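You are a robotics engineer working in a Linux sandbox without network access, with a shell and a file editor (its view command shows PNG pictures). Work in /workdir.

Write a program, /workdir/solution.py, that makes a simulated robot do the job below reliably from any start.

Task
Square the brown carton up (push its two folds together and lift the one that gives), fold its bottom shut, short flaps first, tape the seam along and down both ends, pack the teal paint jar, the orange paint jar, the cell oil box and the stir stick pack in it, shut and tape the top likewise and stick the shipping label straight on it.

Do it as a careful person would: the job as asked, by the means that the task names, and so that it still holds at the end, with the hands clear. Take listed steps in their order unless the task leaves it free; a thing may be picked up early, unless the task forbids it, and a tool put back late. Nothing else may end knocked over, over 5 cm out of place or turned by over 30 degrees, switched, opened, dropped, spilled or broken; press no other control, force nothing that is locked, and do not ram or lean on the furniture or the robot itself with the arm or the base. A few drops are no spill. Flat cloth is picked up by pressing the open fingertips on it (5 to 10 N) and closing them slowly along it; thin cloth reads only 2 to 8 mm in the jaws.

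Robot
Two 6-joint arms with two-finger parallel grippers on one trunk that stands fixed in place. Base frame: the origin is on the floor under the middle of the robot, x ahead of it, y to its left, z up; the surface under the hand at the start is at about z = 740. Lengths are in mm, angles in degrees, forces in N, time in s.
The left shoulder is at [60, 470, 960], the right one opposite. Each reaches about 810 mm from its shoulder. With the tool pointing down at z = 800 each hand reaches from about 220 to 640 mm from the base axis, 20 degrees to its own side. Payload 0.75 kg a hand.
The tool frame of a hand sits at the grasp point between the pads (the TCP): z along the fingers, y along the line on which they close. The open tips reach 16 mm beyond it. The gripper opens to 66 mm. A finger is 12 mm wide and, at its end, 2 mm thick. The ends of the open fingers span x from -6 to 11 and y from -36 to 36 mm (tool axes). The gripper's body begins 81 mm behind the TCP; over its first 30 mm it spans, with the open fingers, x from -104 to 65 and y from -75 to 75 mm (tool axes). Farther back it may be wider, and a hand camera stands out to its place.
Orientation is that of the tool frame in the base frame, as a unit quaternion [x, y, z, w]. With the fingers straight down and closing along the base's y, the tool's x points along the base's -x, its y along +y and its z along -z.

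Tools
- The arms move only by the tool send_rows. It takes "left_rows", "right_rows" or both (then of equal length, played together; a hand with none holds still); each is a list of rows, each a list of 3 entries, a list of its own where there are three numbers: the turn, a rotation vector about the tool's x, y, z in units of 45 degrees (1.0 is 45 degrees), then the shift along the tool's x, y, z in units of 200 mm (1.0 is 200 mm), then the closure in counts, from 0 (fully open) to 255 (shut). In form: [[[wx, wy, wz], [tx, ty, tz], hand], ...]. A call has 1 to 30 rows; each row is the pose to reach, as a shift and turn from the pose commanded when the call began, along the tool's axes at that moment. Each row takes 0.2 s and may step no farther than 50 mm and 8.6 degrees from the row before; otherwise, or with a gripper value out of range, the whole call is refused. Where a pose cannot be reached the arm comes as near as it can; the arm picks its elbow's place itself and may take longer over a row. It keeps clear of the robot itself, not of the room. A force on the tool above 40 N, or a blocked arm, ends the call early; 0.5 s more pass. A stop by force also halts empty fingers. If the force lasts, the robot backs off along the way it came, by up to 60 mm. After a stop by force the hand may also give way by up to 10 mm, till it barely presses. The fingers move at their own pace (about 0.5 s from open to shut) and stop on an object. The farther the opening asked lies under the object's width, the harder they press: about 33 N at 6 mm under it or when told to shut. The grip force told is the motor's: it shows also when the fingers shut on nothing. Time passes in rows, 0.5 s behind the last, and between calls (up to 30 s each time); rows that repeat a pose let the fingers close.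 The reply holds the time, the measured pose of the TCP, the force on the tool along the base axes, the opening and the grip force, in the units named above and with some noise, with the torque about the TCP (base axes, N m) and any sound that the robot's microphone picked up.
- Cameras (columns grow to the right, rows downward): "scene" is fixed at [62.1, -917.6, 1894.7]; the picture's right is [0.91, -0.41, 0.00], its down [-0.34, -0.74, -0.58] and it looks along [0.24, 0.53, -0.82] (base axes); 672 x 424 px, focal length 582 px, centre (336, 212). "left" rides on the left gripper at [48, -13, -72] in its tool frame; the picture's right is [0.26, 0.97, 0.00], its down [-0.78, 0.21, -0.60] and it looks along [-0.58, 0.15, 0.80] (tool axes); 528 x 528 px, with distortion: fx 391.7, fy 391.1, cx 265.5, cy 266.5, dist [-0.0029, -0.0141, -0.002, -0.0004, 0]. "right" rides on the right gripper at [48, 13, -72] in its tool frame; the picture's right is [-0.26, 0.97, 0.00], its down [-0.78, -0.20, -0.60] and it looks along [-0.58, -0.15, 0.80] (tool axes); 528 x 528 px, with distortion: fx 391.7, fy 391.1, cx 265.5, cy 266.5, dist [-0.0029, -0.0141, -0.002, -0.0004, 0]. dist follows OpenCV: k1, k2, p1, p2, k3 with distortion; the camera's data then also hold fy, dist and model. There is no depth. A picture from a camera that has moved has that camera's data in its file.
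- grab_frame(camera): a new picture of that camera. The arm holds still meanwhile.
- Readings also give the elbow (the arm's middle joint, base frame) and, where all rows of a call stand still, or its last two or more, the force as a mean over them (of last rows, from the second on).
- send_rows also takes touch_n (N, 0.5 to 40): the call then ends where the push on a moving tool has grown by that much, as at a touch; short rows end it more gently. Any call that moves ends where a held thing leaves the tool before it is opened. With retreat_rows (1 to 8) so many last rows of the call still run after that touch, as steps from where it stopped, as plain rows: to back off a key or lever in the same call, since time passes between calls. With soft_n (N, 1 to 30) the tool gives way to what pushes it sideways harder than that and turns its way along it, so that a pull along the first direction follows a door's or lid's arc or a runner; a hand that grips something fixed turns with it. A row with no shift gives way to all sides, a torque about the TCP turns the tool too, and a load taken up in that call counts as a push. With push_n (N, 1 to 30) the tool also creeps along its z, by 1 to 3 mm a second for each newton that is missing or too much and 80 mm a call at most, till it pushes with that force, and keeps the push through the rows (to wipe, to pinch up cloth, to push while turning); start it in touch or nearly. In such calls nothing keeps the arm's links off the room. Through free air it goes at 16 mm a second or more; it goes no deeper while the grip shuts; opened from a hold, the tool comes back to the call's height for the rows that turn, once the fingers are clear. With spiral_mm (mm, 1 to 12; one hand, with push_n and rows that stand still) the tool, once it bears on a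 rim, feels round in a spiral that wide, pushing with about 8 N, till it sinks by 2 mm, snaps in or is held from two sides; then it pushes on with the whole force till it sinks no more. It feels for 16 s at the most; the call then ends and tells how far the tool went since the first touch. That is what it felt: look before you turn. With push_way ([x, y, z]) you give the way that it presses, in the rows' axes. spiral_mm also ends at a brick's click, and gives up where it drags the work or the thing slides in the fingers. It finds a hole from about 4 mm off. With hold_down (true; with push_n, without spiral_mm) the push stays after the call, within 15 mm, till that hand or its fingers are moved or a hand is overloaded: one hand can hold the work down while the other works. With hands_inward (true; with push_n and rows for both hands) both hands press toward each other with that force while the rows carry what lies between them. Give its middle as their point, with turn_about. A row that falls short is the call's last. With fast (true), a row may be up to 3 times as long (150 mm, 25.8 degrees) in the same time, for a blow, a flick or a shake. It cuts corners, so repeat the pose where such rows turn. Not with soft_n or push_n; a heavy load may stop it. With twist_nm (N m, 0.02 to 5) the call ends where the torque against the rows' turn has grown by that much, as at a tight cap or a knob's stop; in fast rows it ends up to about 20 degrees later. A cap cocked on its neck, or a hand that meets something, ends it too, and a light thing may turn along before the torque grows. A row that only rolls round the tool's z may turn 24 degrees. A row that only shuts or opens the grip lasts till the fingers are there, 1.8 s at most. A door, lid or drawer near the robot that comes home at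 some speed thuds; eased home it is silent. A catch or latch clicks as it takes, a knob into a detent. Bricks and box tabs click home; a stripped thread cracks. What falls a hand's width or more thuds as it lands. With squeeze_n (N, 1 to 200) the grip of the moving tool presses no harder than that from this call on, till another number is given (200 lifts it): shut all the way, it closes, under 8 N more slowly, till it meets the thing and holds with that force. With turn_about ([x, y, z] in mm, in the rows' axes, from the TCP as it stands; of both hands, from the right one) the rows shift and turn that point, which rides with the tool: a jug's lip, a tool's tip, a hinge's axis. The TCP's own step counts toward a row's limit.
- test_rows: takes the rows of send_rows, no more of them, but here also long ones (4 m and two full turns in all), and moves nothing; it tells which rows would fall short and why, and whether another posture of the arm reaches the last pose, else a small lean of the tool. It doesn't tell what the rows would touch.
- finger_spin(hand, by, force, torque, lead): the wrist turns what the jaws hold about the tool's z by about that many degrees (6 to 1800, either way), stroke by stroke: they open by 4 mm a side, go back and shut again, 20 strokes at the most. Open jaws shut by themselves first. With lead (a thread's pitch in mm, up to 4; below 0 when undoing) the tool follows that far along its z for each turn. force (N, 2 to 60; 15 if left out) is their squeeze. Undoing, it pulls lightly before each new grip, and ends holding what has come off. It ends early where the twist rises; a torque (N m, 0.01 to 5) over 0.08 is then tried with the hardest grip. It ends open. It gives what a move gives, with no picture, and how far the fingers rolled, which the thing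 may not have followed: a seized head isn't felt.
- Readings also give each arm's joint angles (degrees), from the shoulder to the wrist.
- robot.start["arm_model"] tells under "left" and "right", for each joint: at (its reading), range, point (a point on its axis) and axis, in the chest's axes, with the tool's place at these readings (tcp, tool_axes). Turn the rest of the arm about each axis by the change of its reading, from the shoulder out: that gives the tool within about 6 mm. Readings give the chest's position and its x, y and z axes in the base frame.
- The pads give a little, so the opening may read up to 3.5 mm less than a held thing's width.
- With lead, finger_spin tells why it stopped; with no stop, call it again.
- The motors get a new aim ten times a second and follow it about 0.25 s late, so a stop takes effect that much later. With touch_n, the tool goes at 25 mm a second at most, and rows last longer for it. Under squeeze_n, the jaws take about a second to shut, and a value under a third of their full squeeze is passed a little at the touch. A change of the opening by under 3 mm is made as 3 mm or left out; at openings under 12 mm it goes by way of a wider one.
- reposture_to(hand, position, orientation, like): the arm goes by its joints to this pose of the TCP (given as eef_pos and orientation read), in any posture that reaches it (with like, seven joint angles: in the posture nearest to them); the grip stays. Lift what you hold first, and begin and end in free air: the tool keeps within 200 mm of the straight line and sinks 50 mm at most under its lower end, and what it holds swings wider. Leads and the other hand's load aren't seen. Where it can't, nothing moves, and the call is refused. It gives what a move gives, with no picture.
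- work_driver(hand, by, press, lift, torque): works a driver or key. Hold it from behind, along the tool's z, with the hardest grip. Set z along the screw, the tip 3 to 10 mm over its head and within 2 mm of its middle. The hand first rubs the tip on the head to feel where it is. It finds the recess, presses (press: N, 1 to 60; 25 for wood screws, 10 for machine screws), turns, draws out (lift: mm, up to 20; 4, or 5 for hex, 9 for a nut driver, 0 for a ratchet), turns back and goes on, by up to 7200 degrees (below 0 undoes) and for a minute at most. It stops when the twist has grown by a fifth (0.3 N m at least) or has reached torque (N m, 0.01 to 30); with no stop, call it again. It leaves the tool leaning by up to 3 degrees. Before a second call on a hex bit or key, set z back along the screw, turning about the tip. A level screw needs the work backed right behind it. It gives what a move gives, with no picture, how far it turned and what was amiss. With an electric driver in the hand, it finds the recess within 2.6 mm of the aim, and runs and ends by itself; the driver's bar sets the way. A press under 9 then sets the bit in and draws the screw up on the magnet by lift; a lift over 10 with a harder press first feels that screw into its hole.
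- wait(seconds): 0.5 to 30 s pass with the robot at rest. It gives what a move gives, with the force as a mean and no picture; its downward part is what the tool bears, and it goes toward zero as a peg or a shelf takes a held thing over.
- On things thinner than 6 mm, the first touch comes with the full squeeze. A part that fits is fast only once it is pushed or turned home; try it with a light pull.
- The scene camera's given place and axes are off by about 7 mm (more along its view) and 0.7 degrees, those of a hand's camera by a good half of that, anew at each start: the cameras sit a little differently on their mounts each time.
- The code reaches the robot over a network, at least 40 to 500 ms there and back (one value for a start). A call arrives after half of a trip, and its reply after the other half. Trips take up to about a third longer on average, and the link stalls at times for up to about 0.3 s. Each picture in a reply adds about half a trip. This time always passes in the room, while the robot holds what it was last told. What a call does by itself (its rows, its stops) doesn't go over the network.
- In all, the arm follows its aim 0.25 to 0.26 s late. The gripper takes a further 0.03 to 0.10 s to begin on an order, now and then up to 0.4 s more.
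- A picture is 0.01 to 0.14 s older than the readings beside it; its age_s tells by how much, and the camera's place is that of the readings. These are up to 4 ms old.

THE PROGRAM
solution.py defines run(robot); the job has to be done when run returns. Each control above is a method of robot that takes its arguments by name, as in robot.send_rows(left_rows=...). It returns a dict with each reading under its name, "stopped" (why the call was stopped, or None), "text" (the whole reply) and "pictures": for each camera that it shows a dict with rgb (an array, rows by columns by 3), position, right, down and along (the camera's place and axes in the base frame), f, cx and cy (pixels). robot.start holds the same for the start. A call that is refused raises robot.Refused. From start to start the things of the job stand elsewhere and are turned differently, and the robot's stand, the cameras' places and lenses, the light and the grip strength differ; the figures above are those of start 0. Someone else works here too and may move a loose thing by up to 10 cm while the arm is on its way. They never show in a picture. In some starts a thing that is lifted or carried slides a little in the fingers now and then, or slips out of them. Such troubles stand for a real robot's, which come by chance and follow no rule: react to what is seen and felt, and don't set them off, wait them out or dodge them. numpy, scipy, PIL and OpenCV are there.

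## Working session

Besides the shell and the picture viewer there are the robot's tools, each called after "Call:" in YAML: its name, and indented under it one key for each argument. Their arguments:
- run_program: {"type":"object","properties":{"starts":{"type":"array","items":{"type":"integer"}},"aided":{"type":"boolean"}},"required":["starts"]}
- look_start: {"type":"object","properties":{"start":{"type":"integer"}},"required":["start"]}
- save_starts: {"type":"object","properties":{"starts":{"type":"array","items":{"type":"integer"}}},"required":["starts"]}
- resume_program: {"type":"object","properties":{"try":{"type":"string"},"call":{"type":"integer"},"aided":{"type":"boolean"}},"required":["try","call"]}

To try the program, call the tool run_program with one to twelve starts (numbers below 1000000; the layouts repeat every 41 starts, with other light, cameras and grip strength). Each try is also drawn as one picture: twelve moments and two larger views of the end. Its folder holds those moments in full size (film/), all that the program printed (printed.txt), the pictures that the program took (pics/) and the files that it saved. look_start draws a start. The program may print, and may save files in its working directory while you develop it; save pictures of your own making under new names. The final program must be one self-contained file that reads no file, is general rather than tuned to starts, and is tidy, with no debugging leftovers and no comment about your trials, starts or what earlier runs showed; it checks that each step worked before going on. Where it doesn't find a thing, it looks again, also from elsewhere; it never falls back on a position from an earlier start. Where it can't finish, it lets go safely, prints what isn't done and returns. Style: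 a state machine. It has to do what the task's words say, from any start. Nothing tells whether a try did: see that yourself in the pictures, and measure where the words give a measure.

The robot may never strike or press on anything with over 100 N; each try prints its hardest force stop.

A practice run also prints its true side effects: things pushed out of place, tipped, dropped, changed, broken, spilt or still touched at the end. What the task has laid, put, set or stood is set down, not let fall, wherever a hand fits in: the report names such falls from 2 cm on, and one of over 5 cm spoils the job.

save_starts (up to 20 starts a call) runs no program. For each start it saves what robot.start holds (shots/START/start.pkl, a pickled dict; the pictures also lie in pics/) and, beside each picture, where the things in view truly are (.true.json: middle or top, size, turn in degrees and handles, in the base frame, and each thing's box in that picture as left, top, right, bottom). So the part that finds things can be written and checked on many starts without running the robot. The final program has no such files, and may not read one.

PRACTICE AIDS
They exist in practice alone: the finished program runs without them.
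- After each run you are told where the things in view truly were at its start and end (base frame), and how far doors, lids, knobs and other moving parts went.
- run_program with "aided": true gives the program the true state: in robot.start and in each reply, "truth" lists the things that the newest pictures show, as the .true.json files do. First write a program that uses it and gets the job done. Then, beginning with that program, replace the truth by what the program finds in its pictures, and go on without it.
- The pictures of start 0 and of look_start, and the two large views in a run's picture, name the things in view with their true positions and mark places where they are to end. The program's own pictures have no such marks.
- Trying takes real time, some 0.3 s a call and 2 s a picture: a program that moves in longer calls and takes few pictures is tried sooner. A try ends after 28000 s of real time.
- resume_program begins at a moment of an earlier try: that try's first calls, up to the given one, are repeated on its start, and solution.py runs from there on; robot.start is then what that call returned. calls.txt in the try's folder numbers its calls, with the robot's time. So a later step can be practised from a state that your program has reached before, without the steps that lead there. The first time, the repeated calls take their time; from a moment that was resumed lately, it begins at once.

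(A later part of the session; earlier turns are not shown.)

```bash
cd /workdir && wc -l src/*.py dev/*.py && cat src/00_head.py src/10_arm.py src/20_rig.py
```

```text
   127 src/00_head.py
   177 src/10_arm.py
   165 src/20_rig.py
    64 src/25_route.py
   223 src/30_calib.py
   179 src/40_vision.py
    98 src/50_model.py
    57 src/65_job.py
   121 src/70_erect.py
   142 src/72_flaps.py
   123 src/74_tape.py
   178 src/76_pack.py
    75 src/78_label.py
    85 dev/ba.py
    28 dev/calrun.py
    36 dev/caltest.py
    28 dev/cam.py
     4 dev/core.py
    38 dev/dry.py
     8 dev/exp.py
    23 dev/fitk.py
    22 dev/fr.py
    30 dev/genposes.py
   142 dev/hook.py
    10 dev/id.py
    64 dev/kin.py
    24 dev/layouts.py
   268 dev/lib.py
    10 dev/m2.py
    18 dev/mont.py
    10 dev/pm.py
    50 dev/reg.py
     9 dev/rep.py
    21 dev/s1.py
    14 dev/seq.py
    14 dev/tab.py
    23 dev/vt.py
  2708 total
"""Erect, fill, tape and label a carton with two soft arms.

Lengths are in mm, angles in degrees, forces in N, all in the base frame.
"""
from collections import namedtuple
from functools import lru_cache
from itertools import product

import cv2
import numpy as np
from scipy import sparse
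from scipy.spatial.transform import Rotation

TABLE = 740.0


class Trouble(Exception):
    """A step did not work out."""


def require(ok, otherwise):
    if not ok:
        raise Trouble(otherwise)


# ---------------------------------------------------------------- geometry

def vec(*values):
    return np.array(values, float)


UP = vec(0, 0, 1)
norm = np.linalg.norm


def unit(v):
    return np.asarray(v, float) / norm(v)


def sin(angle):
    return np.sin(np.radians(angle))


def cos(angle):
    return np.cos(np.radians(angle))


def wrap(angle, period=360):
    return (angle + period / 2) % period - period / 2


def heading(angle):
    return vec(cos(angle), sin(angle), 0)


def azimuth(v):
    return np.degrees(np.arctan2(v[1], v[0]))


def rot_x(a):
    return np.array([[1, 0, 0], [0, cos(a), -sin(a)], [0, sin(a), cos(a)]])


def rot_y(a):
    return np.array([[cos(a), 0, sin(a)], [0, 1, 0], [-sin(a), 0, cos(a)]])


def rot_z(a):
    return np.array([[cos(a), -sin(a), 0], [sin(a), cos(a), 0], [0, 0, 1]])


def turn(rotation_vector):
    return Rotation.from_rotvec(rotation_vector, degrees=True).as_matrix()


def rotvec(matrix):
    return Rotation.from_matrix(matrix).as_rotvec(degrees=True)


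def aim(az, dip, roll=0):
    """Tool axes for fingers that point toward az and dip below the level.

    At roll 0 the jaws close level and the camera hangs below the fingers.
    """
    return rot_z(az) @ rot_y(dip - 90) @ np.diag([-1., 1, -1]) @ rot_z(roll)


class Pose(namedtuple("Pose", "p R")):
    """A place p and axes R."""

    def at(self, local):
        return self.p + np.asarray(local, float) @ self.R.T

    def local(self, point):
        return (point - self.p) @ self.R

    def shifted(self, shift):
        return Pose(self.p + shift, self.R)

    def raised(self, height):
        return self.shifted(UP * height)

    def backed(self, distance):
        return self.shifted(-distance * self.R[:, 2])

    def turned(self, rotation, pivot):
        return Pose(pivot + rotation @ (self.p - pivot), rotation @ self.R)

    def then(self, other):
        return Pose(self.at(other.p), self.R @ other.R)

    def inverse(self):
        return Pose(-self.p @ self.R, self.R.T)

    def apart(self, other):
        return norm(other.p - self.p), norm(rotvec(self.R.T @ other.R))

    def toward(self, other, share):
        return Pose(self.p + share * (other.p - self.p),
                    self.R @ turn(share * rotvec(self.R.T @ other.R)))


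def tips_at(point, axes):
    """The tool pose that has the middle of the fingertips at a point."""
    return Pose(point - 16 * axes[:, 2], axes)


# ---------------------------------------------------------------- the arms

OPEN, SHUT = 0, 255
JOINT_LOW = vec(-172, -100, 5, -172, -102, -172)
JOINT_HIGH = vec(172, 68, 175, 172, 123, 172)
COMPLIANCE = vec(.8, .127, .155, .88, .38, 2.9)     # degrees per N m of load
OWN_SAG = vec(0, .18, .08, .6, .4, .2)              # per N m of own weight
FRICTION = vec(.08, .33, .36, .17, .18, .2)         # degrees of dead band
GEAR_FRICTION = vec(0, .06, .02, 0, 0, 0)           # more per N m
UPPER_ARM, FOREARM, HAND, CRANK = 305.94, 300.0, 199.9, 11.31
TOOL_AXES = aim(0, 0)


def closure(gap):
    """The gripper value for an opening in mm."""
    return int(np.clip(255 * (1 - gap / 66), OPEN, SHUT))


class Arm:
    """One arm. Its joint angles and poses are true ones: read plus offset."""

    def __init__(self, name):
        self.name = name
        self.side = 1 if name == "right" else -1
        self.shoulder = vec(60, -470 * self.side, 960)
        self.offset = np.zeros(6)
        self.mount_error = np.zeros(6)
        self.bias = np.zeros(6)         # lead learnt from the last errors
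        self.push = np.zeros(3)         # force that the hand is to exert
        self.lean = np.zeros(6)         # the way each joint last turned
        self.grip = OPEN
        self.sent = None                # the command that rows start from
        self.goal = None                # joint angles aimed at
        self.carry()

    def carry(self, weight=0.0, centre=(0, 0, 0), outline=()):
        """Note what is held; its centre and outline are in the tool's axes."""
        self.load, self.held = (weight, centre), list(outline)
        self.pusher = np.zeros(3)       # the point that exerts the push

    def read(self, reply):
        name = self.name
        raw = np.delete(reply[name + "_joint angles"], 2)
        self.told = Pose(vec(*reply[name + "_eef_pos"]), Rotation.from_quat(
            reply[name + "_orientation"]).as_matrix())
        self.q = self.nearby(raw, self.told) + self.offset
        self.pose = self.forward(self.q)
        self.force = vec(*reply[name + "_ft_force"])
        self.gap = reply[name + "_finger_gap"]

    def nearby(self, q, pose):
        """Joint angles next to q that put the tool at the pose."""
        here, jacobian = self.forward(q), self.jacobian(q)
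        miss = np.r_[np.degrees(pose.p - here.p) / 1000,
                     rotvec(pose.R @ here.R.T)]
        return q + np.linalg.solve(
            jacobian.T @ jacobian + 1e-3 * np.eye(6), jacobian.T @ miss)

    def links(self, q):
        """The joints' axes, a point on each, and the tool's pose."""
        waist = rot_z(self.side * q[0])
        elbow = self.shoulder + waist @ rot_y(q[1]) @ vec(60, 0, 300)
        forearm = waist @ rot_y(q[1] + q[2] - 90)
        wrist = elbow + FOREARM * forearm[:, 0]
        rolled = forearm @ rot_x(self.side * q[3])
        hand = rolled @ rot_y(q[4]) @ rot_x(self.side * q[5])
        axes = np.array([self.side * UP, waist[:, 1], waist[:, 1],
                         self.side * forearm[:, 0], rolled[:, 1],
                         self.side * hand[:, 0]])
        points = np.array([self.shoulder] * 2 + [elbow] + [wrist] * 3)
        return axes, points, Pose(wrist + HAND * hand[:, 0], hand @ TOOL_AXES)

    def forward(self, q):
        return self.links(q)[2]

    def jacobian(self, q, point=None):
        """Shift (m) of a point on the tool and its turn, per joint radian."""
        axes, points, tool = self.links(q)
        lever = ((tool.p if point is None else point) - points) / 1000
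        return np.c_[np.cross(axes, lever), axes].T

    def postures(self, pose):
        """The joint angles, with the wrist either way, that reach a pose."""
        wrist = pose.p - HAND * pose.R[:, 2] - self.shoulder
        c = (wrist @ wrist - UPPER_ARM ** 2 - FOREARM ** 2) / (
            2 * UPPER_ARM * FOREARM)
        if abs(c) > 1:
            return []
        bend = np.degrees(np.arccos(c))
        rise = (azimuth([norm(wrist[:2]), wrist[2]])
                + azimuth([UPPER_ARM + FOREARM * c, FOREARM * sin(bend)]))
        m = (rot_z(azimuth(wrist)) @ rot_y(bend - rise)).T @ pose.R \
            @ TOOL_AXES.T
        pitch = np.degrees(np.arccos(np.clip(m[0, 0], -1, 1)))
        found = [vec(self.side * azimuth(wrist), 90 - CRANK - rise,
                     bend + CRANK,
                     self.side * azimuth([-s * m[2, 0], s * m[1, 0]]),
                     s * pitch,
                     self.side * azimuth([s * m[0, 2], s * m[0, 1]]))
                 for s in (1, -1)]
        return [q for q in found if self.margin(q) >= 0]

    def margin(self, q):
        """How far the nearest joint is from its limit."""
        raw = q - self.offset
        return min((raw - JOINT_LOW).min(), (JOINT_HIGH - raw).min())

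    def follow(self, q, poses):
        """Joint angles along the poses, going on from q; None if it jumps."""
        path = []
        for pose in poses:
            options = self.postures(pose)
            if not options:
                return None
            best = min(options, key=lambda x: np.abs(x - q).sum())
            if np.abs(best - q).max() > (50 if abs(q[4]) > 8 else 100):
                return None
            path.append(best)
            q = best
        return path

    def command(self, q):
        """The pose to ask for so that the arm rests at q and pushes so."""
        axes, points, tool = self.links(q)
        elbow, wrist = points[2:4]

        def torque(weight, centre):
            return np.cross(centre - points, -weight * UP / 1000).dot(
                axes.T).diagonal()

        upper = torque(7.8, (self.shoulder + 3 * elbow) / 4)
        lower = torque(7.2, .4 * elbow + .6 * wrist)
        own = (upper * (np.arange(6) < 2) + lower * (np.arange(6) < 3)
               + torque(7, tool.at((-8, 0, -113))))
        held = torque(self.load[0], tool.at(self.load[1]))
        friction = FRICTION + GEAR_FRICTION * np.abs(own + held)
        pushing = self.push @ self.jacobian(q, tool.at(self.pusher))[:3]
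        return self.forward(
            q - self.offset + self.bias + friction * self.lean - OWN_SAG * own
            + COMPLIANCE * (pushing - held))

    def give_up(self):
        """Aim at where the arm is, with no lead."""
        self.bias, self.lean = np.zeros((2, 6))
        self.goal, self.push = self.q, np.zeros(3)
        self.sent = self.command(self.q)

    @property
    def target(self):
        return self.forward(self.goal)

    @property
    def tips(self):
        return self.pose.at((0, 0, 16))


def spread(waypoints, mm, deg):
    """Poses in small steps along lists of waypoints that are run together."""
    rows = []
    for i in range(max(map(len, waypoints)) - 1):
        legs = [(w[min(i, len(w) - 1)], w[min(i + 1, len(w) - 1)])
                for w in waypoints]
        length = max(np.max(np.divide(a.apart(b), (mm, deg))) for a, b in legs)
        steps = max(1, int(np.ceil(length - 1e-6)))
        rows += [[a.toward(b, k / steps) for a, b in legs]
                 for k in range(1, steps + 1)]
    return [list(path) for path in zip(*rows)]


def eased(start, path):
    """The joint path with shorter steps at both of its ends."""
    before = path[-2] if len(path) > 1 else start
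    first = [start + .4 * (path[0] - start)] if len(path) > 1 else []
    last = [before + share * (path[-1] - before) for share in (.55, .85, 1)]
    return first + path[:-1] + last


# ---------------------------------------------------------------- moving

class Stopped(Trouble):
    """A move was ended early."""


class Rig:
    """Both arms, driven to true poses."""

    def __init__(self, robot):
        self.robot = robot
        self.left, self.right = self.arms = Arm("left"), Arm("right")
        self.scene_error = np.zeros(6)
        self.greys = {}
        self.heard = []
        self.take(robot.start)
        for arm in self.arms:
            arm.sent, arm.goal = arm.told, arm.q
            arm.mount = arm.told.inverse().then(
                camera_pose(robot.start["pictures"][arm.name]))

    def take(self, reply):
        self.reply = reply
        self.heard.append(str(reply.get("heard") or ""))
        for arm in self.arms:
            arm.read(reply)
        return reply

    def wait(self, seconds=0.5):
        self.take(self.robot.wait(seconds=seconds))

    def anchor(self, arm):
        """Command the present pose absolutely, so that rows start from it."""
        arm.give_up()
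        self.take(self.robot.reposture_to(
            hand=arm.name, position=arm.sent.p.tolist(),
            orientation=Rotation.from_matrix(arm.sent.R).as_quat().tolist(),
            like=np.insert(arm.goal - arm.offset, 2, 0).tolist()))

    def play(self, paths, push=None, relax=False, **options):
        """Run joint paths of equal length, {arm: [angles]}, together.

        push, {arm: force}, is built up on the way; relax lets former pushes
        and the learnt lead die away.
        """
        commands = []
        for arm, path in paths.items():
            poses, bias, before = [arm.sent], arm.bias, arm.push
            after = (push or {}).get(arm, before * (not relax))
            for k, q in enumerate(path, 1):
                share = k / len(path)
                arm.lean = np.clip(arm.lean + (q - arm.goal) / .1, -1, 1)
                arm.bias = bias * (1 - share * relax)
                arm.push = before + share * (after - before)
                arm.goal = q
                poses.append(arm.command(q))
            commands.append(poses)
        commands = spread(commands, 48, 8.3)
        for first in range(0, len(commands[0]), 30):
            rows = {}
            for arm, poses in zip(paths, commands):
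                poses = poses[first:first + 30]
                steps = [arm.sent.inverse().then(pose) for pose in poses]
                rows[arm.name + "_rows"] = [
                    [(rotvec(s.R) / 45).tolist(), (s.p / 200).tolist(),
                     arm.grip] for s in steps]
                arm.sent = poses[-1]
            reply = self.take(self.robot.send_rows(**rows, **options))
            if reply["stopped"] or "out of reach" in reply["text"]:
                for arm in paths:
                    self.anchor(arm)
                raise Stopped(reply["stopped"] or "a pose was out of reach")

    def plan(self, left, right, mm, deg):
        """Joint paths along straight lines through the waypoints."""
        ways = {arm: [arm.target] + ([way] if isinstance(way, Pose) else way)
                for arm, way in zip(self.arms, (left, right)) if way}
        paths = {}
        for arm, poses in zip(ways, spread(list(ways.values()), mm, deg)):
            start = arm.follow(arm.q, [arm.target])
            arm.goal = start[0] if start else arm.goal
            paths[arm] = arm.follow(arm.goal, poses)
            if paths[arm] is None:
                raise Trouble(f"the {arm.name} arm cannot follow its path")
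        joints = np.hstack([[arm.goal] + path for arm, path in paths.items()])
        joints = np.vstack([
            np.linspace(a, b, 2 + int(np.abs(b - a).max() / (1.5 * deg)))[1:]
            for a, b in zip(joints, joints[1:])])
        return dict(zip(paths, map(list, np.hsplit(joints, len(paths)))))

    def move(self, left=None, right=None, mm=30, deg=7, relax=True, **options):
        """Go through a pose or a list of poses with either arm or both."""
        paths = self.plan(left, right, mm, deg)
        self.play({arm: eased(arm.goal, path) for arm, path in paths.items()},
                  relax=relax, **options)

    def go(self, arm, way, **options):
        self.move(**{arm.name: way}, **options)

    def learn(self, arm, gain):
        """Add a share of the joints' errors to the lead."""
        error = arm.goal - arm.q
        if np.abs(error[[3, 5]]).max() > 12:
            wrong = arm.pose.inverse().then(arm.target)
            error = arm.nearby(arm.q, arm.pose.then(wrong)) - arm.q
        overshot = error * arm.lean < -.12
        arm.lean = np.where(np.abs(error) > .12, np.sign(error), arm.lean)
        arm.bias = arm.bias + gain * error * np.where(overshot, .5, 1)

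    def settle(self, *arms, within=1.8, tries=1):
        """Close in on the poses aimed at."""
        for _ in range(tries):
            off = [arm for arm in arms
                   if norm(arm.tips - arm.target.at((0, 0, 16))) > within]
            if not off:
                return
            for arm in off:
                self.learn(arm, .9)
            self.play({arm: [arm.goal] * 2 for arm in off})

    def reach(self, arm, way, **options):
        self.go(arm, way, **options)
        self.settle(arm)

    def track(self, left=None, right=None, gain=.7, limit=26, mm=20, deg=6):
        """Follow poses one by one against loads, up to a limit of force."""
        ways = {arm: way for arm, way in zip(self.arms, (left, right)) if way}
        for i in range(max(map(len, ways.values()))):
            step = {arm.name: way[min(i, len(way) - 1)]
                    for arm, way in ways.items()}
            self.play(self.plan(step.get("left"), step.get("right"), mm, deg))
            if any(norm(arm.force) > limit for arm in ways):
                return False
            for arm in ways:
                self.learn(arm, gain)
        return True

    def grip(self, arm, value, **options):
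        arm.grip = value
        self.play({arm: [arm.goal] * 3}, **options)

    def swing(self, left=None, right=None):
        """Go to postures by the joints."""
        goals = {arm: q for arm, q in zip(self.arms, (left, right))
                 if q is not None}
        steps = 1 + int(max(np.abs((q - arm.goal) / (4, 4, 4, 6, 6, 7)).max()
                            for arm, q in goals.items()))
        self.play({arm: eased(arm.goal, [
            arm.goal + (q - arm.goal) * k / steps for k in range(1, steps + 1)])
            for arm, q in goals.items()}, relax=True)
        for arm, q in goals.items():
            if arm.pose.apart(arm.target)[0] > 20:
                self.anchor(arm)
                self.play({arm: eased(arm.goal, [q])})

    def look(self, arm=None):
        """A picture from an arm's camera, or from the scene camera."""
        name = arm.name if arm else "scene"
        view = View(self.robot.grab_frame(camera=name)["pictures"][name], arm)
        view.correct(self.scene_error if arm is None
                     else np.r_[arm.offset, arm.mount_error])
        view.grey = self.greys.get(arm)
        return view
```

```bash
cd /workdir && cat src/25_route.py src/30_calib.py src/40_vision.py
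```

```text
# ---------------------------------------------------------------- routes

HAND_POINTS = np.array(
    [(x, y, z) for x, half, depths in (
        (-22, 75, (-81, -111)), (22, 75, (-81, -111)), (65, 28, (-81, -111)),
        (-104, 25, (-81, -130)), (-32, 42, (-140, -220)),
        (32, 42, (-140, -220)), (0, 36, (16,)))
     for y in (-half, half) for z in depths], float)


def headroom(arm, q, heaps):
    """How far the hand and what it holds stay above the platform, the things
    on the table, the leaflet behind them, and heaps (centre, radius)."""
    points = arm.forward(q).at(np.vstack([HAND_POINTS, *arm.held]))
    floor = np.maximum(TABLE + np.where(points[:, 0] < 215, 97, 80),
                       TABLE + 2 * (points[:, 0] - 610))
    for centre, radius in heaps:
        outside = np.maximum(0, norm((points - centre)[:, :2], axis=1) - radius)
        floor = np.maximum(floor, centre[2] - 3 * outside)
    return (points[:, 2] - floor).min()


def branches(arm, poses):
    """(joint margin, first posture) for the ways to run through the poses."""
    dense = spread([[poses[0]] + list(poses)], 25, 6)[0]
    found = []
    for q in arm.postures(poses[0]):
        path = arm.follow(q, dense)
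        if path:
            found.append((min(min(arm.margin(x), abs(x[4]) + 3,
                                  x[2] - CRANK - 5) for x in path), q))
    return found


def choose(arm, options, enough=15):
    """The list of poses, and its first posture, that suits the arm best."""
    rated = [(min(margin, enough) - .02 * np.abs(q - arm.goal).sum() - .3 * i,
              i, q) for i, poses in enumerate(options)
             for margin, q in branches(arm, poses)]
    if not rated:
        raise Trouble(f"out of the {arm.name} arm's reach")
    _, i, q = max(rated, key=lambda entry: entry[0])
    return options[i], q


def route(arm, goal, heaps):
    """Postures by which the arm swings to the goal and keeps its headroom."""
    def lifted(q, by):
        return q + vec(0, -.55, -.3, 0, 0, 0) * by

    need = min(10, headroom(arm, arm.goal, heaps) - 8,
               headroom(arm, goal, heaps) - 8)
    middle = (arm.goal + goal) / 2
    ways = [[]] + [[lifted(middle, by)] for by in (10, 20, 35)] + [
        [lifted(arm.goal, by), lifted(goal, by)] for by in (10, 20, 35, 50)]
    for way in ways:
        stops = [arm.goal] + way + [goal]
        if all(headroom(arm, q, heaps) >= need and arm.margin(q) >= 0
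               for a, b in zip(stops, stops[1:])
               for q in np.linspace(a, b, 12)):
            return stops[1:]
    raise Trouble(f"no free way for the {arm.name} arm")


# ---------------------------------------------------------------- cameras

def camera_pose(picture):
    u, _, v = np.linalg.svd(np.c_[picture["right"], picture["down"],
                                  picture["along"]])
    return Pose(vec(*picture["position"]), u @ v)


class View:
    """A picture with its camera's pose (x right, y down, z along)."""

    def __init__(self, picture, arm):
        self.arm = arm
        self.lens = np.array([[picture["f"], 0, picture["cx"]],
                              [0, picture.get("fy", picture["f"]),
                               picture["cy"]], [0, 0, 1]])
        self.rgb = cv2.undistort(
            np.ascontiguousarray(picture["rgb"], np.uint8), self.lens,
            np.array(picture.get("dist", np.zeros(5)), float))
        self.grey = None                # how this camera shows the table
        self.pose = self.mount = camera_pose(picture)
        if arm:
            self.mount = arm.mount
            self.raw = arm.nearby(arm.q - arm.offset,
                                  self.pose.then(arm.mount.inverse()))

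    def correct(self, errors):
        """Set the pose for the joints' offsets and the mount's errors."""
        shift, tilt = errors[-6:-3], errors[-3:]
        self.pose = self.mount.then(Pose(shift, turn(tilt)))
        if self.arm:
            self.q = self.raw + errors[:6]
            self.tool = self.arm.forward(self.q)
            self.pose = self.tool.then(self.pose)

    def twists(self):
        """The camera's shift (mm) and turn (rad) per unit of each error."""
        by_mount = np.kron(np.diag([1, np.radians(1)]), self.pose.R)
        if not self.arm:
            return by_mount
        by_joint = self.arm.jacobian(self.q, self.pose.p) * np.radians(
            np.repeat([1000, 1], 3))[:, None]
        return np.c_[by_joint, by_mount]

    def flat(self, pixels):
        """Picture coordinates at unit depth."""
        return (np.array(pixels) - self.lens[:2, 2]) / self.lens.diagonal()[:2]

    def rays(self, flat):
        rays = np.c_[flat, np.ones(len(flat))] @ self.pose.R.T
        return rays / norm(rays, axis=1, keepdims=True)

    def pixels(self, points):
        local = self.pose.local(points) @ self.lens.T
        return np.where(local[..., 2:] > 10,
                        local[..., :2] / np.maximum(local[..., 2:], 10), -1e4)


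def features(view):
    """Distinct spots of a picture, apart from the fingers."""
    mask = np.full(view.rgb.shape[:2], 255, np.uint8)
    if view.arm:
        for finger in ([(0, 220), (170, 135), (185, 200), (15, 528), (0, 528)],
                       [(360, 195), (415, 185), (528, 255), (528, 528),
                        (425, 528)]):
            cv2.fillPoly(mask, [np.array(finger)], 0)
        mask = np.ascontiguousarray(mask[:, ::-view.arm.side])
    spots, looks = cv2.SIFT_create(1000, contrastThreshold=.02).detectAndCompute(
        cv2.cvtColor(view.rgb, cv2.COLOR_RGB2GRAY), mask)
    if len(spots) < 8:
        return np.zeros((0, 2)), np.zeros((0, 128), np.float32)
    return (view.flat([spot.pt for spot in spots]),
            np.sqrt(looks / looks.sum(1, keepdims=True)))


def matches(a, b, spots_a, spots_b, slack):
    """Index pairs of the spots that two views share."""
    (flat_a, looks_a), (flat_b, looks_b) = spots_a, spots_b
    if min(len(flat_a), len(flat_b)) < 8:
        return []
    likeness = looks_a @ looks_b.T
    second, best = np.partition(likeness, -2, axis=1)[:, -2:].T
    mate = likeness.argmax(1)
    across = np.cross(unit(b.pose.p - a.pose.p), a.rays(flat_a))
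    off_plane = (across * b.rays(flat_b[mate])).sum(1) / norm(across, axis=1)
    i = np.flatnonzero((1 - best < .6 * (1 - second)) & (best > .9)
                       & (likeness.argmax(0)[mate] == np.arange(len(mate)))
                       & (np.abs(off_plane) < sin(slack)))
    if len(i) < 7:
        return []
    pairs = flat_a[i], flat_b[mate[i]]
    fits = [(cv2.findHomography(*pairs, cv2.RANSAC, .0065)[1], 6)]
    if len(i) >= 12:
        fits.append((cv2.findEssentialMat(*pairs, np.eye(3), cv2.RANSAC, .99,
                                          .0026)[1], 12))
    keep = np.zeros(len(i), bool)
    for inliers, least in fits:
        if inliers is not None and inliers.sum() >= least:
            keep |= inliers.ravel() > 0
    return zip(i[keep], mate[i[keep]])


def sightings(views):
    """Arrays of view, point and picture place for points seen thrice."""
    spots = [features(view) for view in views]
    first = np.cumsum([0] + [len(flat) for flat, _ in spots])
    links = np.array([(first[a] + i, first[b] + j)
                      for a in range(len(views)) for b in range(a)
                      for i, j in matches(views[a], views[b], spots[a],
                                          spots[b], 9)]).reshape(-1, 2)
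    _, point = sparse.csgraph.connected_components(sparse.coo_matrix(
        (np.ones(len(links)), links.T), (first[-1],) * 2), directed=False)
    view = np.repeat(np.arange(len(views)), np.diff(first))
    _, which, repeats = np.unique(point * len(views) + view,
                                  return_inverse=True, return_counts=True)
    keep = repeats[which] == 1
    keep &= np.bincount(point, keep)[point] >= 3
    return (view[keep], np.unique(point[keep], return_inverse=True)[1],
            np.vstack([flat for flat, _ in spots])[keep])


def sum_by(index, values):
    total = np.zeros((index.max() + 1,) + values.shape[1:])
    np.add.at(total, index, values)
    return total


def adjust(views):
    """Bundle adjustment: joint offsets and mount errors of the left arm and
    the right arm, then the scene camera's errors; and their uncertainty."""
    arm_spread = [1.3, .4, .3, 2.5, 1.8, 1.8, 2, 2, 5, .4, .4, .4]
    prior = vec(*arm_spread, *arm_spread, 5, 5, 10, .6, .6, .6) ** -2
    parts = [slice(24, 30) if not view.arm else
             slice(0, 12) if view.arm.side < 0 else slice(12, 24)
             for view in views]
    seen_by, point, flat = sightings(views)
    if len(point) < 100:
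        raise Trouble("too little to see for the calibration")
    errors, places = np.zeros(30), None
    for scale in (30, 30, 20, 12, 8, 5, 3, 2, 1.5, 1.2, 1, 1, 1, 1):
        twists = np.zeros((len(views), 6, 30))
        for view, part, twist in zip(views, parts, twists):
            view.correct(errors[part])
            twist[:, part] = view.twists()
        eyes = np.array([view.pose.p for view in views])[seen_by]
        axes = np.array([view.pose.R for view in views])[seen_by]
        if places is None:
            rays = np.einsum("nij,nj->ni", axes, np.c_[flat, np.ones(len(flat))])
            rays /= norm(rays, axis=1, keepdims=True)
            across = np.eye(3) - rays[:, :, None] * rays[:, None]
            places = np.linalg.solve(
                sum_by(point, across) + 1e-7 * np.eye(3),
                sum_by(point, across @ eyes[:, :, None]))[:, :, 0]
        sight = places[point] - eyes
        local = np.einsum("nji,nj->ni", axes, sight)
        depth = np.maximum(local[:, 2:], 20)
        miss = (local[:, :2] / depth - flat) * 390
        root = (local[:, 2] > 20) * (
            1 + (norm(miss, axis=1) / scale) ** 2) ** -.75
        by_place = np.concatenate(
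            [np.tile(np.eye(2), (len(flat), 1, 1)),
             -(local[:, :2] / depth)[:, :, None]], 2
        ) @ axes.transpose(0, 2, 1) * (390 * root / depth[:, 0])[:, None, None]
        by_error = np.concatenate(
            [-by_place, np.cross(by_place, sight[:, None])], 2) @ twists[seen_by]
        both = np.concatenate([by_error, (miss * root[:, None])[:, :, None]], 2)
        mixed = sum_by(point, by_place.transpose(0, 2, 1) @ both)
        moved = np.linalg.solve(sum_by(
            point, by_place.transpose(0, 2, 1) @ by_place) + 1e-5 * np.eye(3),
            mixed)
        normal = (np.tensordot(both, both, ([0, 1], [0, 1]))
                  - np.tensordot(mixed, moved, ([0, 1], [0, 1])))
        covariance = np.linalg.inv(normal[:30, :30] + np.diag(prior))
        step = -covariance @ (normal[:30, 30] + prior * errors)
        errors = errors + step
        places = places - np.clip(moved @ np.r_[step, 1], -60, 60)
    return errors, np.sqrt(covariance.diagonal()), np.mean(root > .5), places


PARK = vec(0, -25, 105, 0, 75, 0)
SURVEY = {
    "left": [(40, 20, 75, -10, 75, -15), (30, 30, 70, 15, 70, -45),
             (60, 10, 80, -20, 75, -35), (65, 20, 65, 0, 95, -10),
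             (75, 30, 75, -30, 75, -25), (55, 0, 95, 10, 85, 25),
             (55, -5, 110, -20, 60, 5), (40, 50, 50, 55, 70, 15),
             (60, 45, 45, -5, 85, 70), (60, 40, 35, -5, 90, -10),
             (55, 30, 40, -10, 90, -80), (70, 30, 90, -85, 30, -145),
             (80, 5, 105, -70, 45, -135), (50, 10, 105, 85, 25, 35),
             (55, 25, 80, -25, 20, 150)],
    "right": [(20, -5, 130, 25, 25, 50), (35, -15, 115, 15, 65, -5),
              (45, 10, 100, -10, 60, -50), (5, 15, 85, 0, 80, -105),
              (-25, -10, 105, 0, 85, -110), (5, -40, 140, 15, 60, -85),
              (-5, -40, 160, 5, 25, -95), (50, -10, 140, 90, 15, 25),
              (15, -30, 145, 15, 20, 115), (55, 15, 100, -20, 60, 145),
              (40, 5, 95, -5, 70, 130), (60, 15, 75, 5, 70, 95),
              (35, 20, 80, -5, 40, 130), (35, 20, 70, -5, 85, 45),
              (80, -35, 150, -65, 60, -40)]}


def calibrate(rig):
    """Find the joints' offsets and the cameras' colour casts from pictures in
    many postures."""
    for arm in rig.arms:
        rig.anchor(arm)
    rig.swing(PARK, PARK)
    views = [rig.look()]
    for arm in rig.arms:
        for posture in SURVEY[arm.name]:
            rig.swing(**{arm.name: vec(*posture)})
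            views.append(rig.look(arm))
        rig.swing(**{arm.name: PARK})
    errors, spread_, agreeing, places = adjust(views)
    if agreeing < .5 or spread_[[0, 3, 4, 12, 15, 16]].max() > .25:
        raise Trouble("the calibration is not sure enough")
    rig.scene_error = errors[24:]
    for arm, own in zip(rig.arms, errors[:24].reshape(2, 12)):
        arm.goal = arm.goal + own[:6] - arm.offset
        arm.offset, arm.mount_error = own[:6], own[6:]
    rig.greys = {arm: table_colour([view for view in views if view.arm is arm])
                 for arm in (None, *rig.arms)}
    rig.wait()


# ---------------------------------------------------------------- seeing

# A colour is a hue, its tolerance, and the least saturation.
BROWN, TAPE, RED = (33, 14, .27), (32, 12, .62), (2, 12, .4)
TEAL, ORANGE = (204, 22, .38), (22, 11, .55)
PURPLE, YELLOW = (268, 30, .2), (53, 11, .35)
WHITE = None

# parts(*values) gives the corners of convex parts, about the thing's middle on
# the table. It is found at x, y, yaw and these values.
Shape = namedtuple("Shape", "colour parts")
Fit = namedtuple("Fit", "quality values")


def grid(height, step):
    """Points over the part of the table that matters."""
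    x, y = np.mgrid[160:780:step, -900:500:step]
    return np.stack([x, y, np.full(x.shape, TABLE + height)], -1)


def sample(image, pixels, outside=0):
    where = np.clip(pixels, -9, 9999).astype(np.float32)
    return cv2.remap(image, where.reshape(len(where), -1, 2), None,
                     cv2.INTER_LINEAR, borderValue=outside
                     ).reshape(pixels.shape[:-1] + image.shape[2:])


def table_colour(views):
    """The colour in which a camera shows the grey table."""
    places = grid(0, 12)[12:39, 15:92]
    colours = np.vstack([sample(view.rgb, view.pixels(places)).reshape(-1, 3)
                         for view in views]).astype(float)
    colours = colours[colours.min(1) > .5 * np.percentile(colours.min(1), 97)]
    blueness = colours[:, 2] / colours[:, 0]
    return np.median(colours[blueness > np.percentile(blueness, 40)], axis=0)


@lru_cache(64)
def likeness(view, colour):
    """Where a picture has a colour, from 0 to 1, and where it is so dark that
    it may show the robot."""
    hue, saturation, value = cv2.split(cv2.cvtColor(cv2.GaussianBlur(
        (view.rgb / view.grey).astype(np.float32), (0, 0), .9),
        cv2.COLOR_RGB2HSV))
    if colour is WHITE:
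        like = np.clip(1.1 * value * (1 - saturation) - .55, 0, 1)
        return (cv2.morphologyEx(like, cv2.MORPH_CLOSE, np.ones((7, 7))),
                (value < .15).astype(np.float32))
    like = (np.clip(.5 + (colour[1] - np.abs(wrap(hue - colour[0]))) / 6, 0, 1)
            * np.clip(.5 + (saturation - colour[2]) / .18, 0, 1)
            * np.clip(value * saturation / .04 - 1.5, 0, 1))
    return like, ((value < .42) & (like < .5)).astype(np.float32)


def placed(shape, values):
    pose = Pose(vec(*values[:2], TABLE), rot_z(values[2]))
    return [pose.at(part) for part in shape.parts(*values[3:])]


def outline(view, parts):
    """Points on the parts' common outline in a picture, each as weights of all
    their corners, and the outward normals there."""
    corners = view.pixels(np.vstack(parts))
    size = view.rgb.shape[1::-1]
    basis = np.eye(len(corners))
    weights, normals, hulls = [], [], []
    for own in np.split(np.arange(len(corners)),
                        np.cumsum([len(part) for part in parts])[:-1]):
        ring = own[cv2.convexHull(corners[own].astype(np.float32),
                                  returnPoints=False).ravel()]
        sides = corners[np.roll(ring, -1)] - corners[ring]
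        lengths = norm(sides, axis=1) + 1e-9
        outward = sides[:, ::-1] * (1, -1) / lengths[:, None]
        side, share = np.divmod(np.interp(
            np.arange(2, min(lengths.sum(), 6000), 5),
            np.r_[0, lengths.cumsum()], np.arange(len(ring) + 1)), 1)
        side = side.astype(int)
        weights.append(basis[ring[side]] * (1 - share[:, None])
                       + basis[np.roll(ring, -1)[side]] * share[:, None])
        normals.append(outward[side])
        hulls.append((outward, (outward * corners[ring]).sum(1)))
    weights, normals = np.vstack(weights), np.vstack(normals)
    beside = weights @ corners + 4 * normals
    keep = ((beside > 4) & (beside + 5 < size)).all(1) & (corners.min() > -1e4)
    for outward, offsets in hulls:
        keep &= (beside @ outward.T > offsets).any(1)
    return weights[keep], normals[keep]


def edges(view, shape, values, reach):
    """For the points of a shape's outline that are not hidden: how far out its
    colour ends within reach (NaN if not), in mm; that distance's rates of
    change with the values; and the pixels per mm."""
    parts = placed(shape, values)
    weights, normals = outline(view, parts)
    if not len(weights):
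        return np.zeros((0, len(values) + 2))
    points = weights @ np.vstack(parts)
    pixels = view.pixels(points)
    zoom = view.lens[0, 0] / view.pose.local(points)[:, 2]
    rates = np.transpose([
        ((view.pixels(weights @ np.vstack(placed(shape, values + step)))
          - pixels) * normals).sum(1) / zoom / .1
        for step in .1 * np.eye(len(values))])
    far = int(min(reach * zoom.max(), 90)) + 2
    like, dark = (sample(image, pixels[:, None] + normals[:, None]
                         * np.arange(-far - 4, far + 5)[:, None], outside)
                  for image, outside in zip(likeness(view, shape.colour), (0, 1)))
    fall = (like[:, 2:-6] - like[:, 6:-2]) * (dark[:, 8:] < .5)
    offsets = np.arange(-far, far + 1) / zoom[:, None]
    rated = fall * (fall > .3) * (1 - (offsets / (reach + 2 / zoom[:, None])) ** 2)
    near = np.abs(np.arange(2 * far + 1) - rated.argmax(1)[:, None]) <= 3
    mass = np.maximum(fall, 0) ** 2 * near + 1e-12
    found = np.where(rated.max(1) > 0, (mass * offsets).sum(1) / mass.sum(1),
                     np.nan)
    return np.c_[found, rates, zoom][dark[:, [far, far + 8]].max(1) < .5]


def fit(shape, guess, views, reach=30):
    """Fit a shape's outline to pictures. The quality is the share of the
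    outline that then lies on an edge; 0 if that does not fix its place."""
    values = np.array(guess, float)
    prior = vec(60, 60, 25, *[5] * (len(values) - 3)) ** -2
    for span in np.geomspace(reach, 3, 7):
        table = np.vstack([edges(view, shape, values, span) for view in views])
        seen = table[~np.isnan(table[:, 0])]
        found, rates, zoom = seen[:, 0], seen[:, 1:-1], seen[:, -1]
        step = np.zeros(len(values))
        for scale in (span, span / 2, span / 3):
            weight = .3 / (1 + zoom ** -2) / (
                1 + ((found - rates @ step) / scale) ** 2) ** 2
            normal = rates.T * weight @ rates + np.diag(prior)
            step = np.linalg.solve(normal, rates.T * weight @ found
                                   - prior * (values - guess))
        values += step
    sure = np.linalg.inv(normal).diagonal()[:2].max() < 6
    return Fit(sure * np.sum(np.abs(found - rates @ step) < 2 + 1 / zoom)
               / (len(table) + 8), values)


def from_above(views, colour, places):
    """How much the pictures agree that places have a colour."""
    total, count = np.zeros((2,) + places.shape[:-1], np.float32)
    for view in views:
        like, dark = likeness(view, colour)
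        pixels = view.pixels(places)
        total += sample(like, pixels)
        count += 1 - sample(dark, pixels, 1)
    return total / np.maximum(count, 1)


def search(shape, views, *values, period=180, allowed=None, step=4):
    """The best fit of a shape anywhere, or where allowed(places) says."""
    height = np.vstack(shape.parts(*values))[:, 2].max()
    places = grid(height, step)
    plan = from_above(views, shape.colour, places)
    half = int(norm(np.vstack(shape.parts(*values))[:, :2], axis=1).max()
               / step) + 5
    yaws, scores = np.arange(0, period, 8), []
    for yaw in yaws:
        mask = np.zeros((2 * half + 1,) * 2, np.float32)
        for part in placed(shape, (0, 0, yaw, *values)):
            cv2.fillConvexPoly(mask, cv2.convexHull(
                np.rint(part[:, 1::-1] / step + half).astype(np.int32)), 1)
        rim = cv2.dilate(mask, np.ones((9, 9))) - mask
        scores.append(cv2.filter2D(plan, -1, mask / mask.sum() - rim / rim.sum(),
                                   borderType=cv2.BORDER_CONSTANT))
    best = np.max(scores, 0) * (allowed(places) if allowed else 1)
    fits = []
    for _ in range(3):
        cell = np.unravel_index(best.argmax(), best.shape)
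        guess = *places[cell][:2], yaws[np.argmax(scores, 0)[cell]], *values
        if best[cell] > .15:
            found = fit(shape, guess, views, 20)
            fits.append((found.quality + best[cell], found))
        best[norm(places - places[cell], axis=-1) < 40] = 0
    return max(fits, key=lambda entry: entry[0], default=(0, Fit(0, None)))[1]
```

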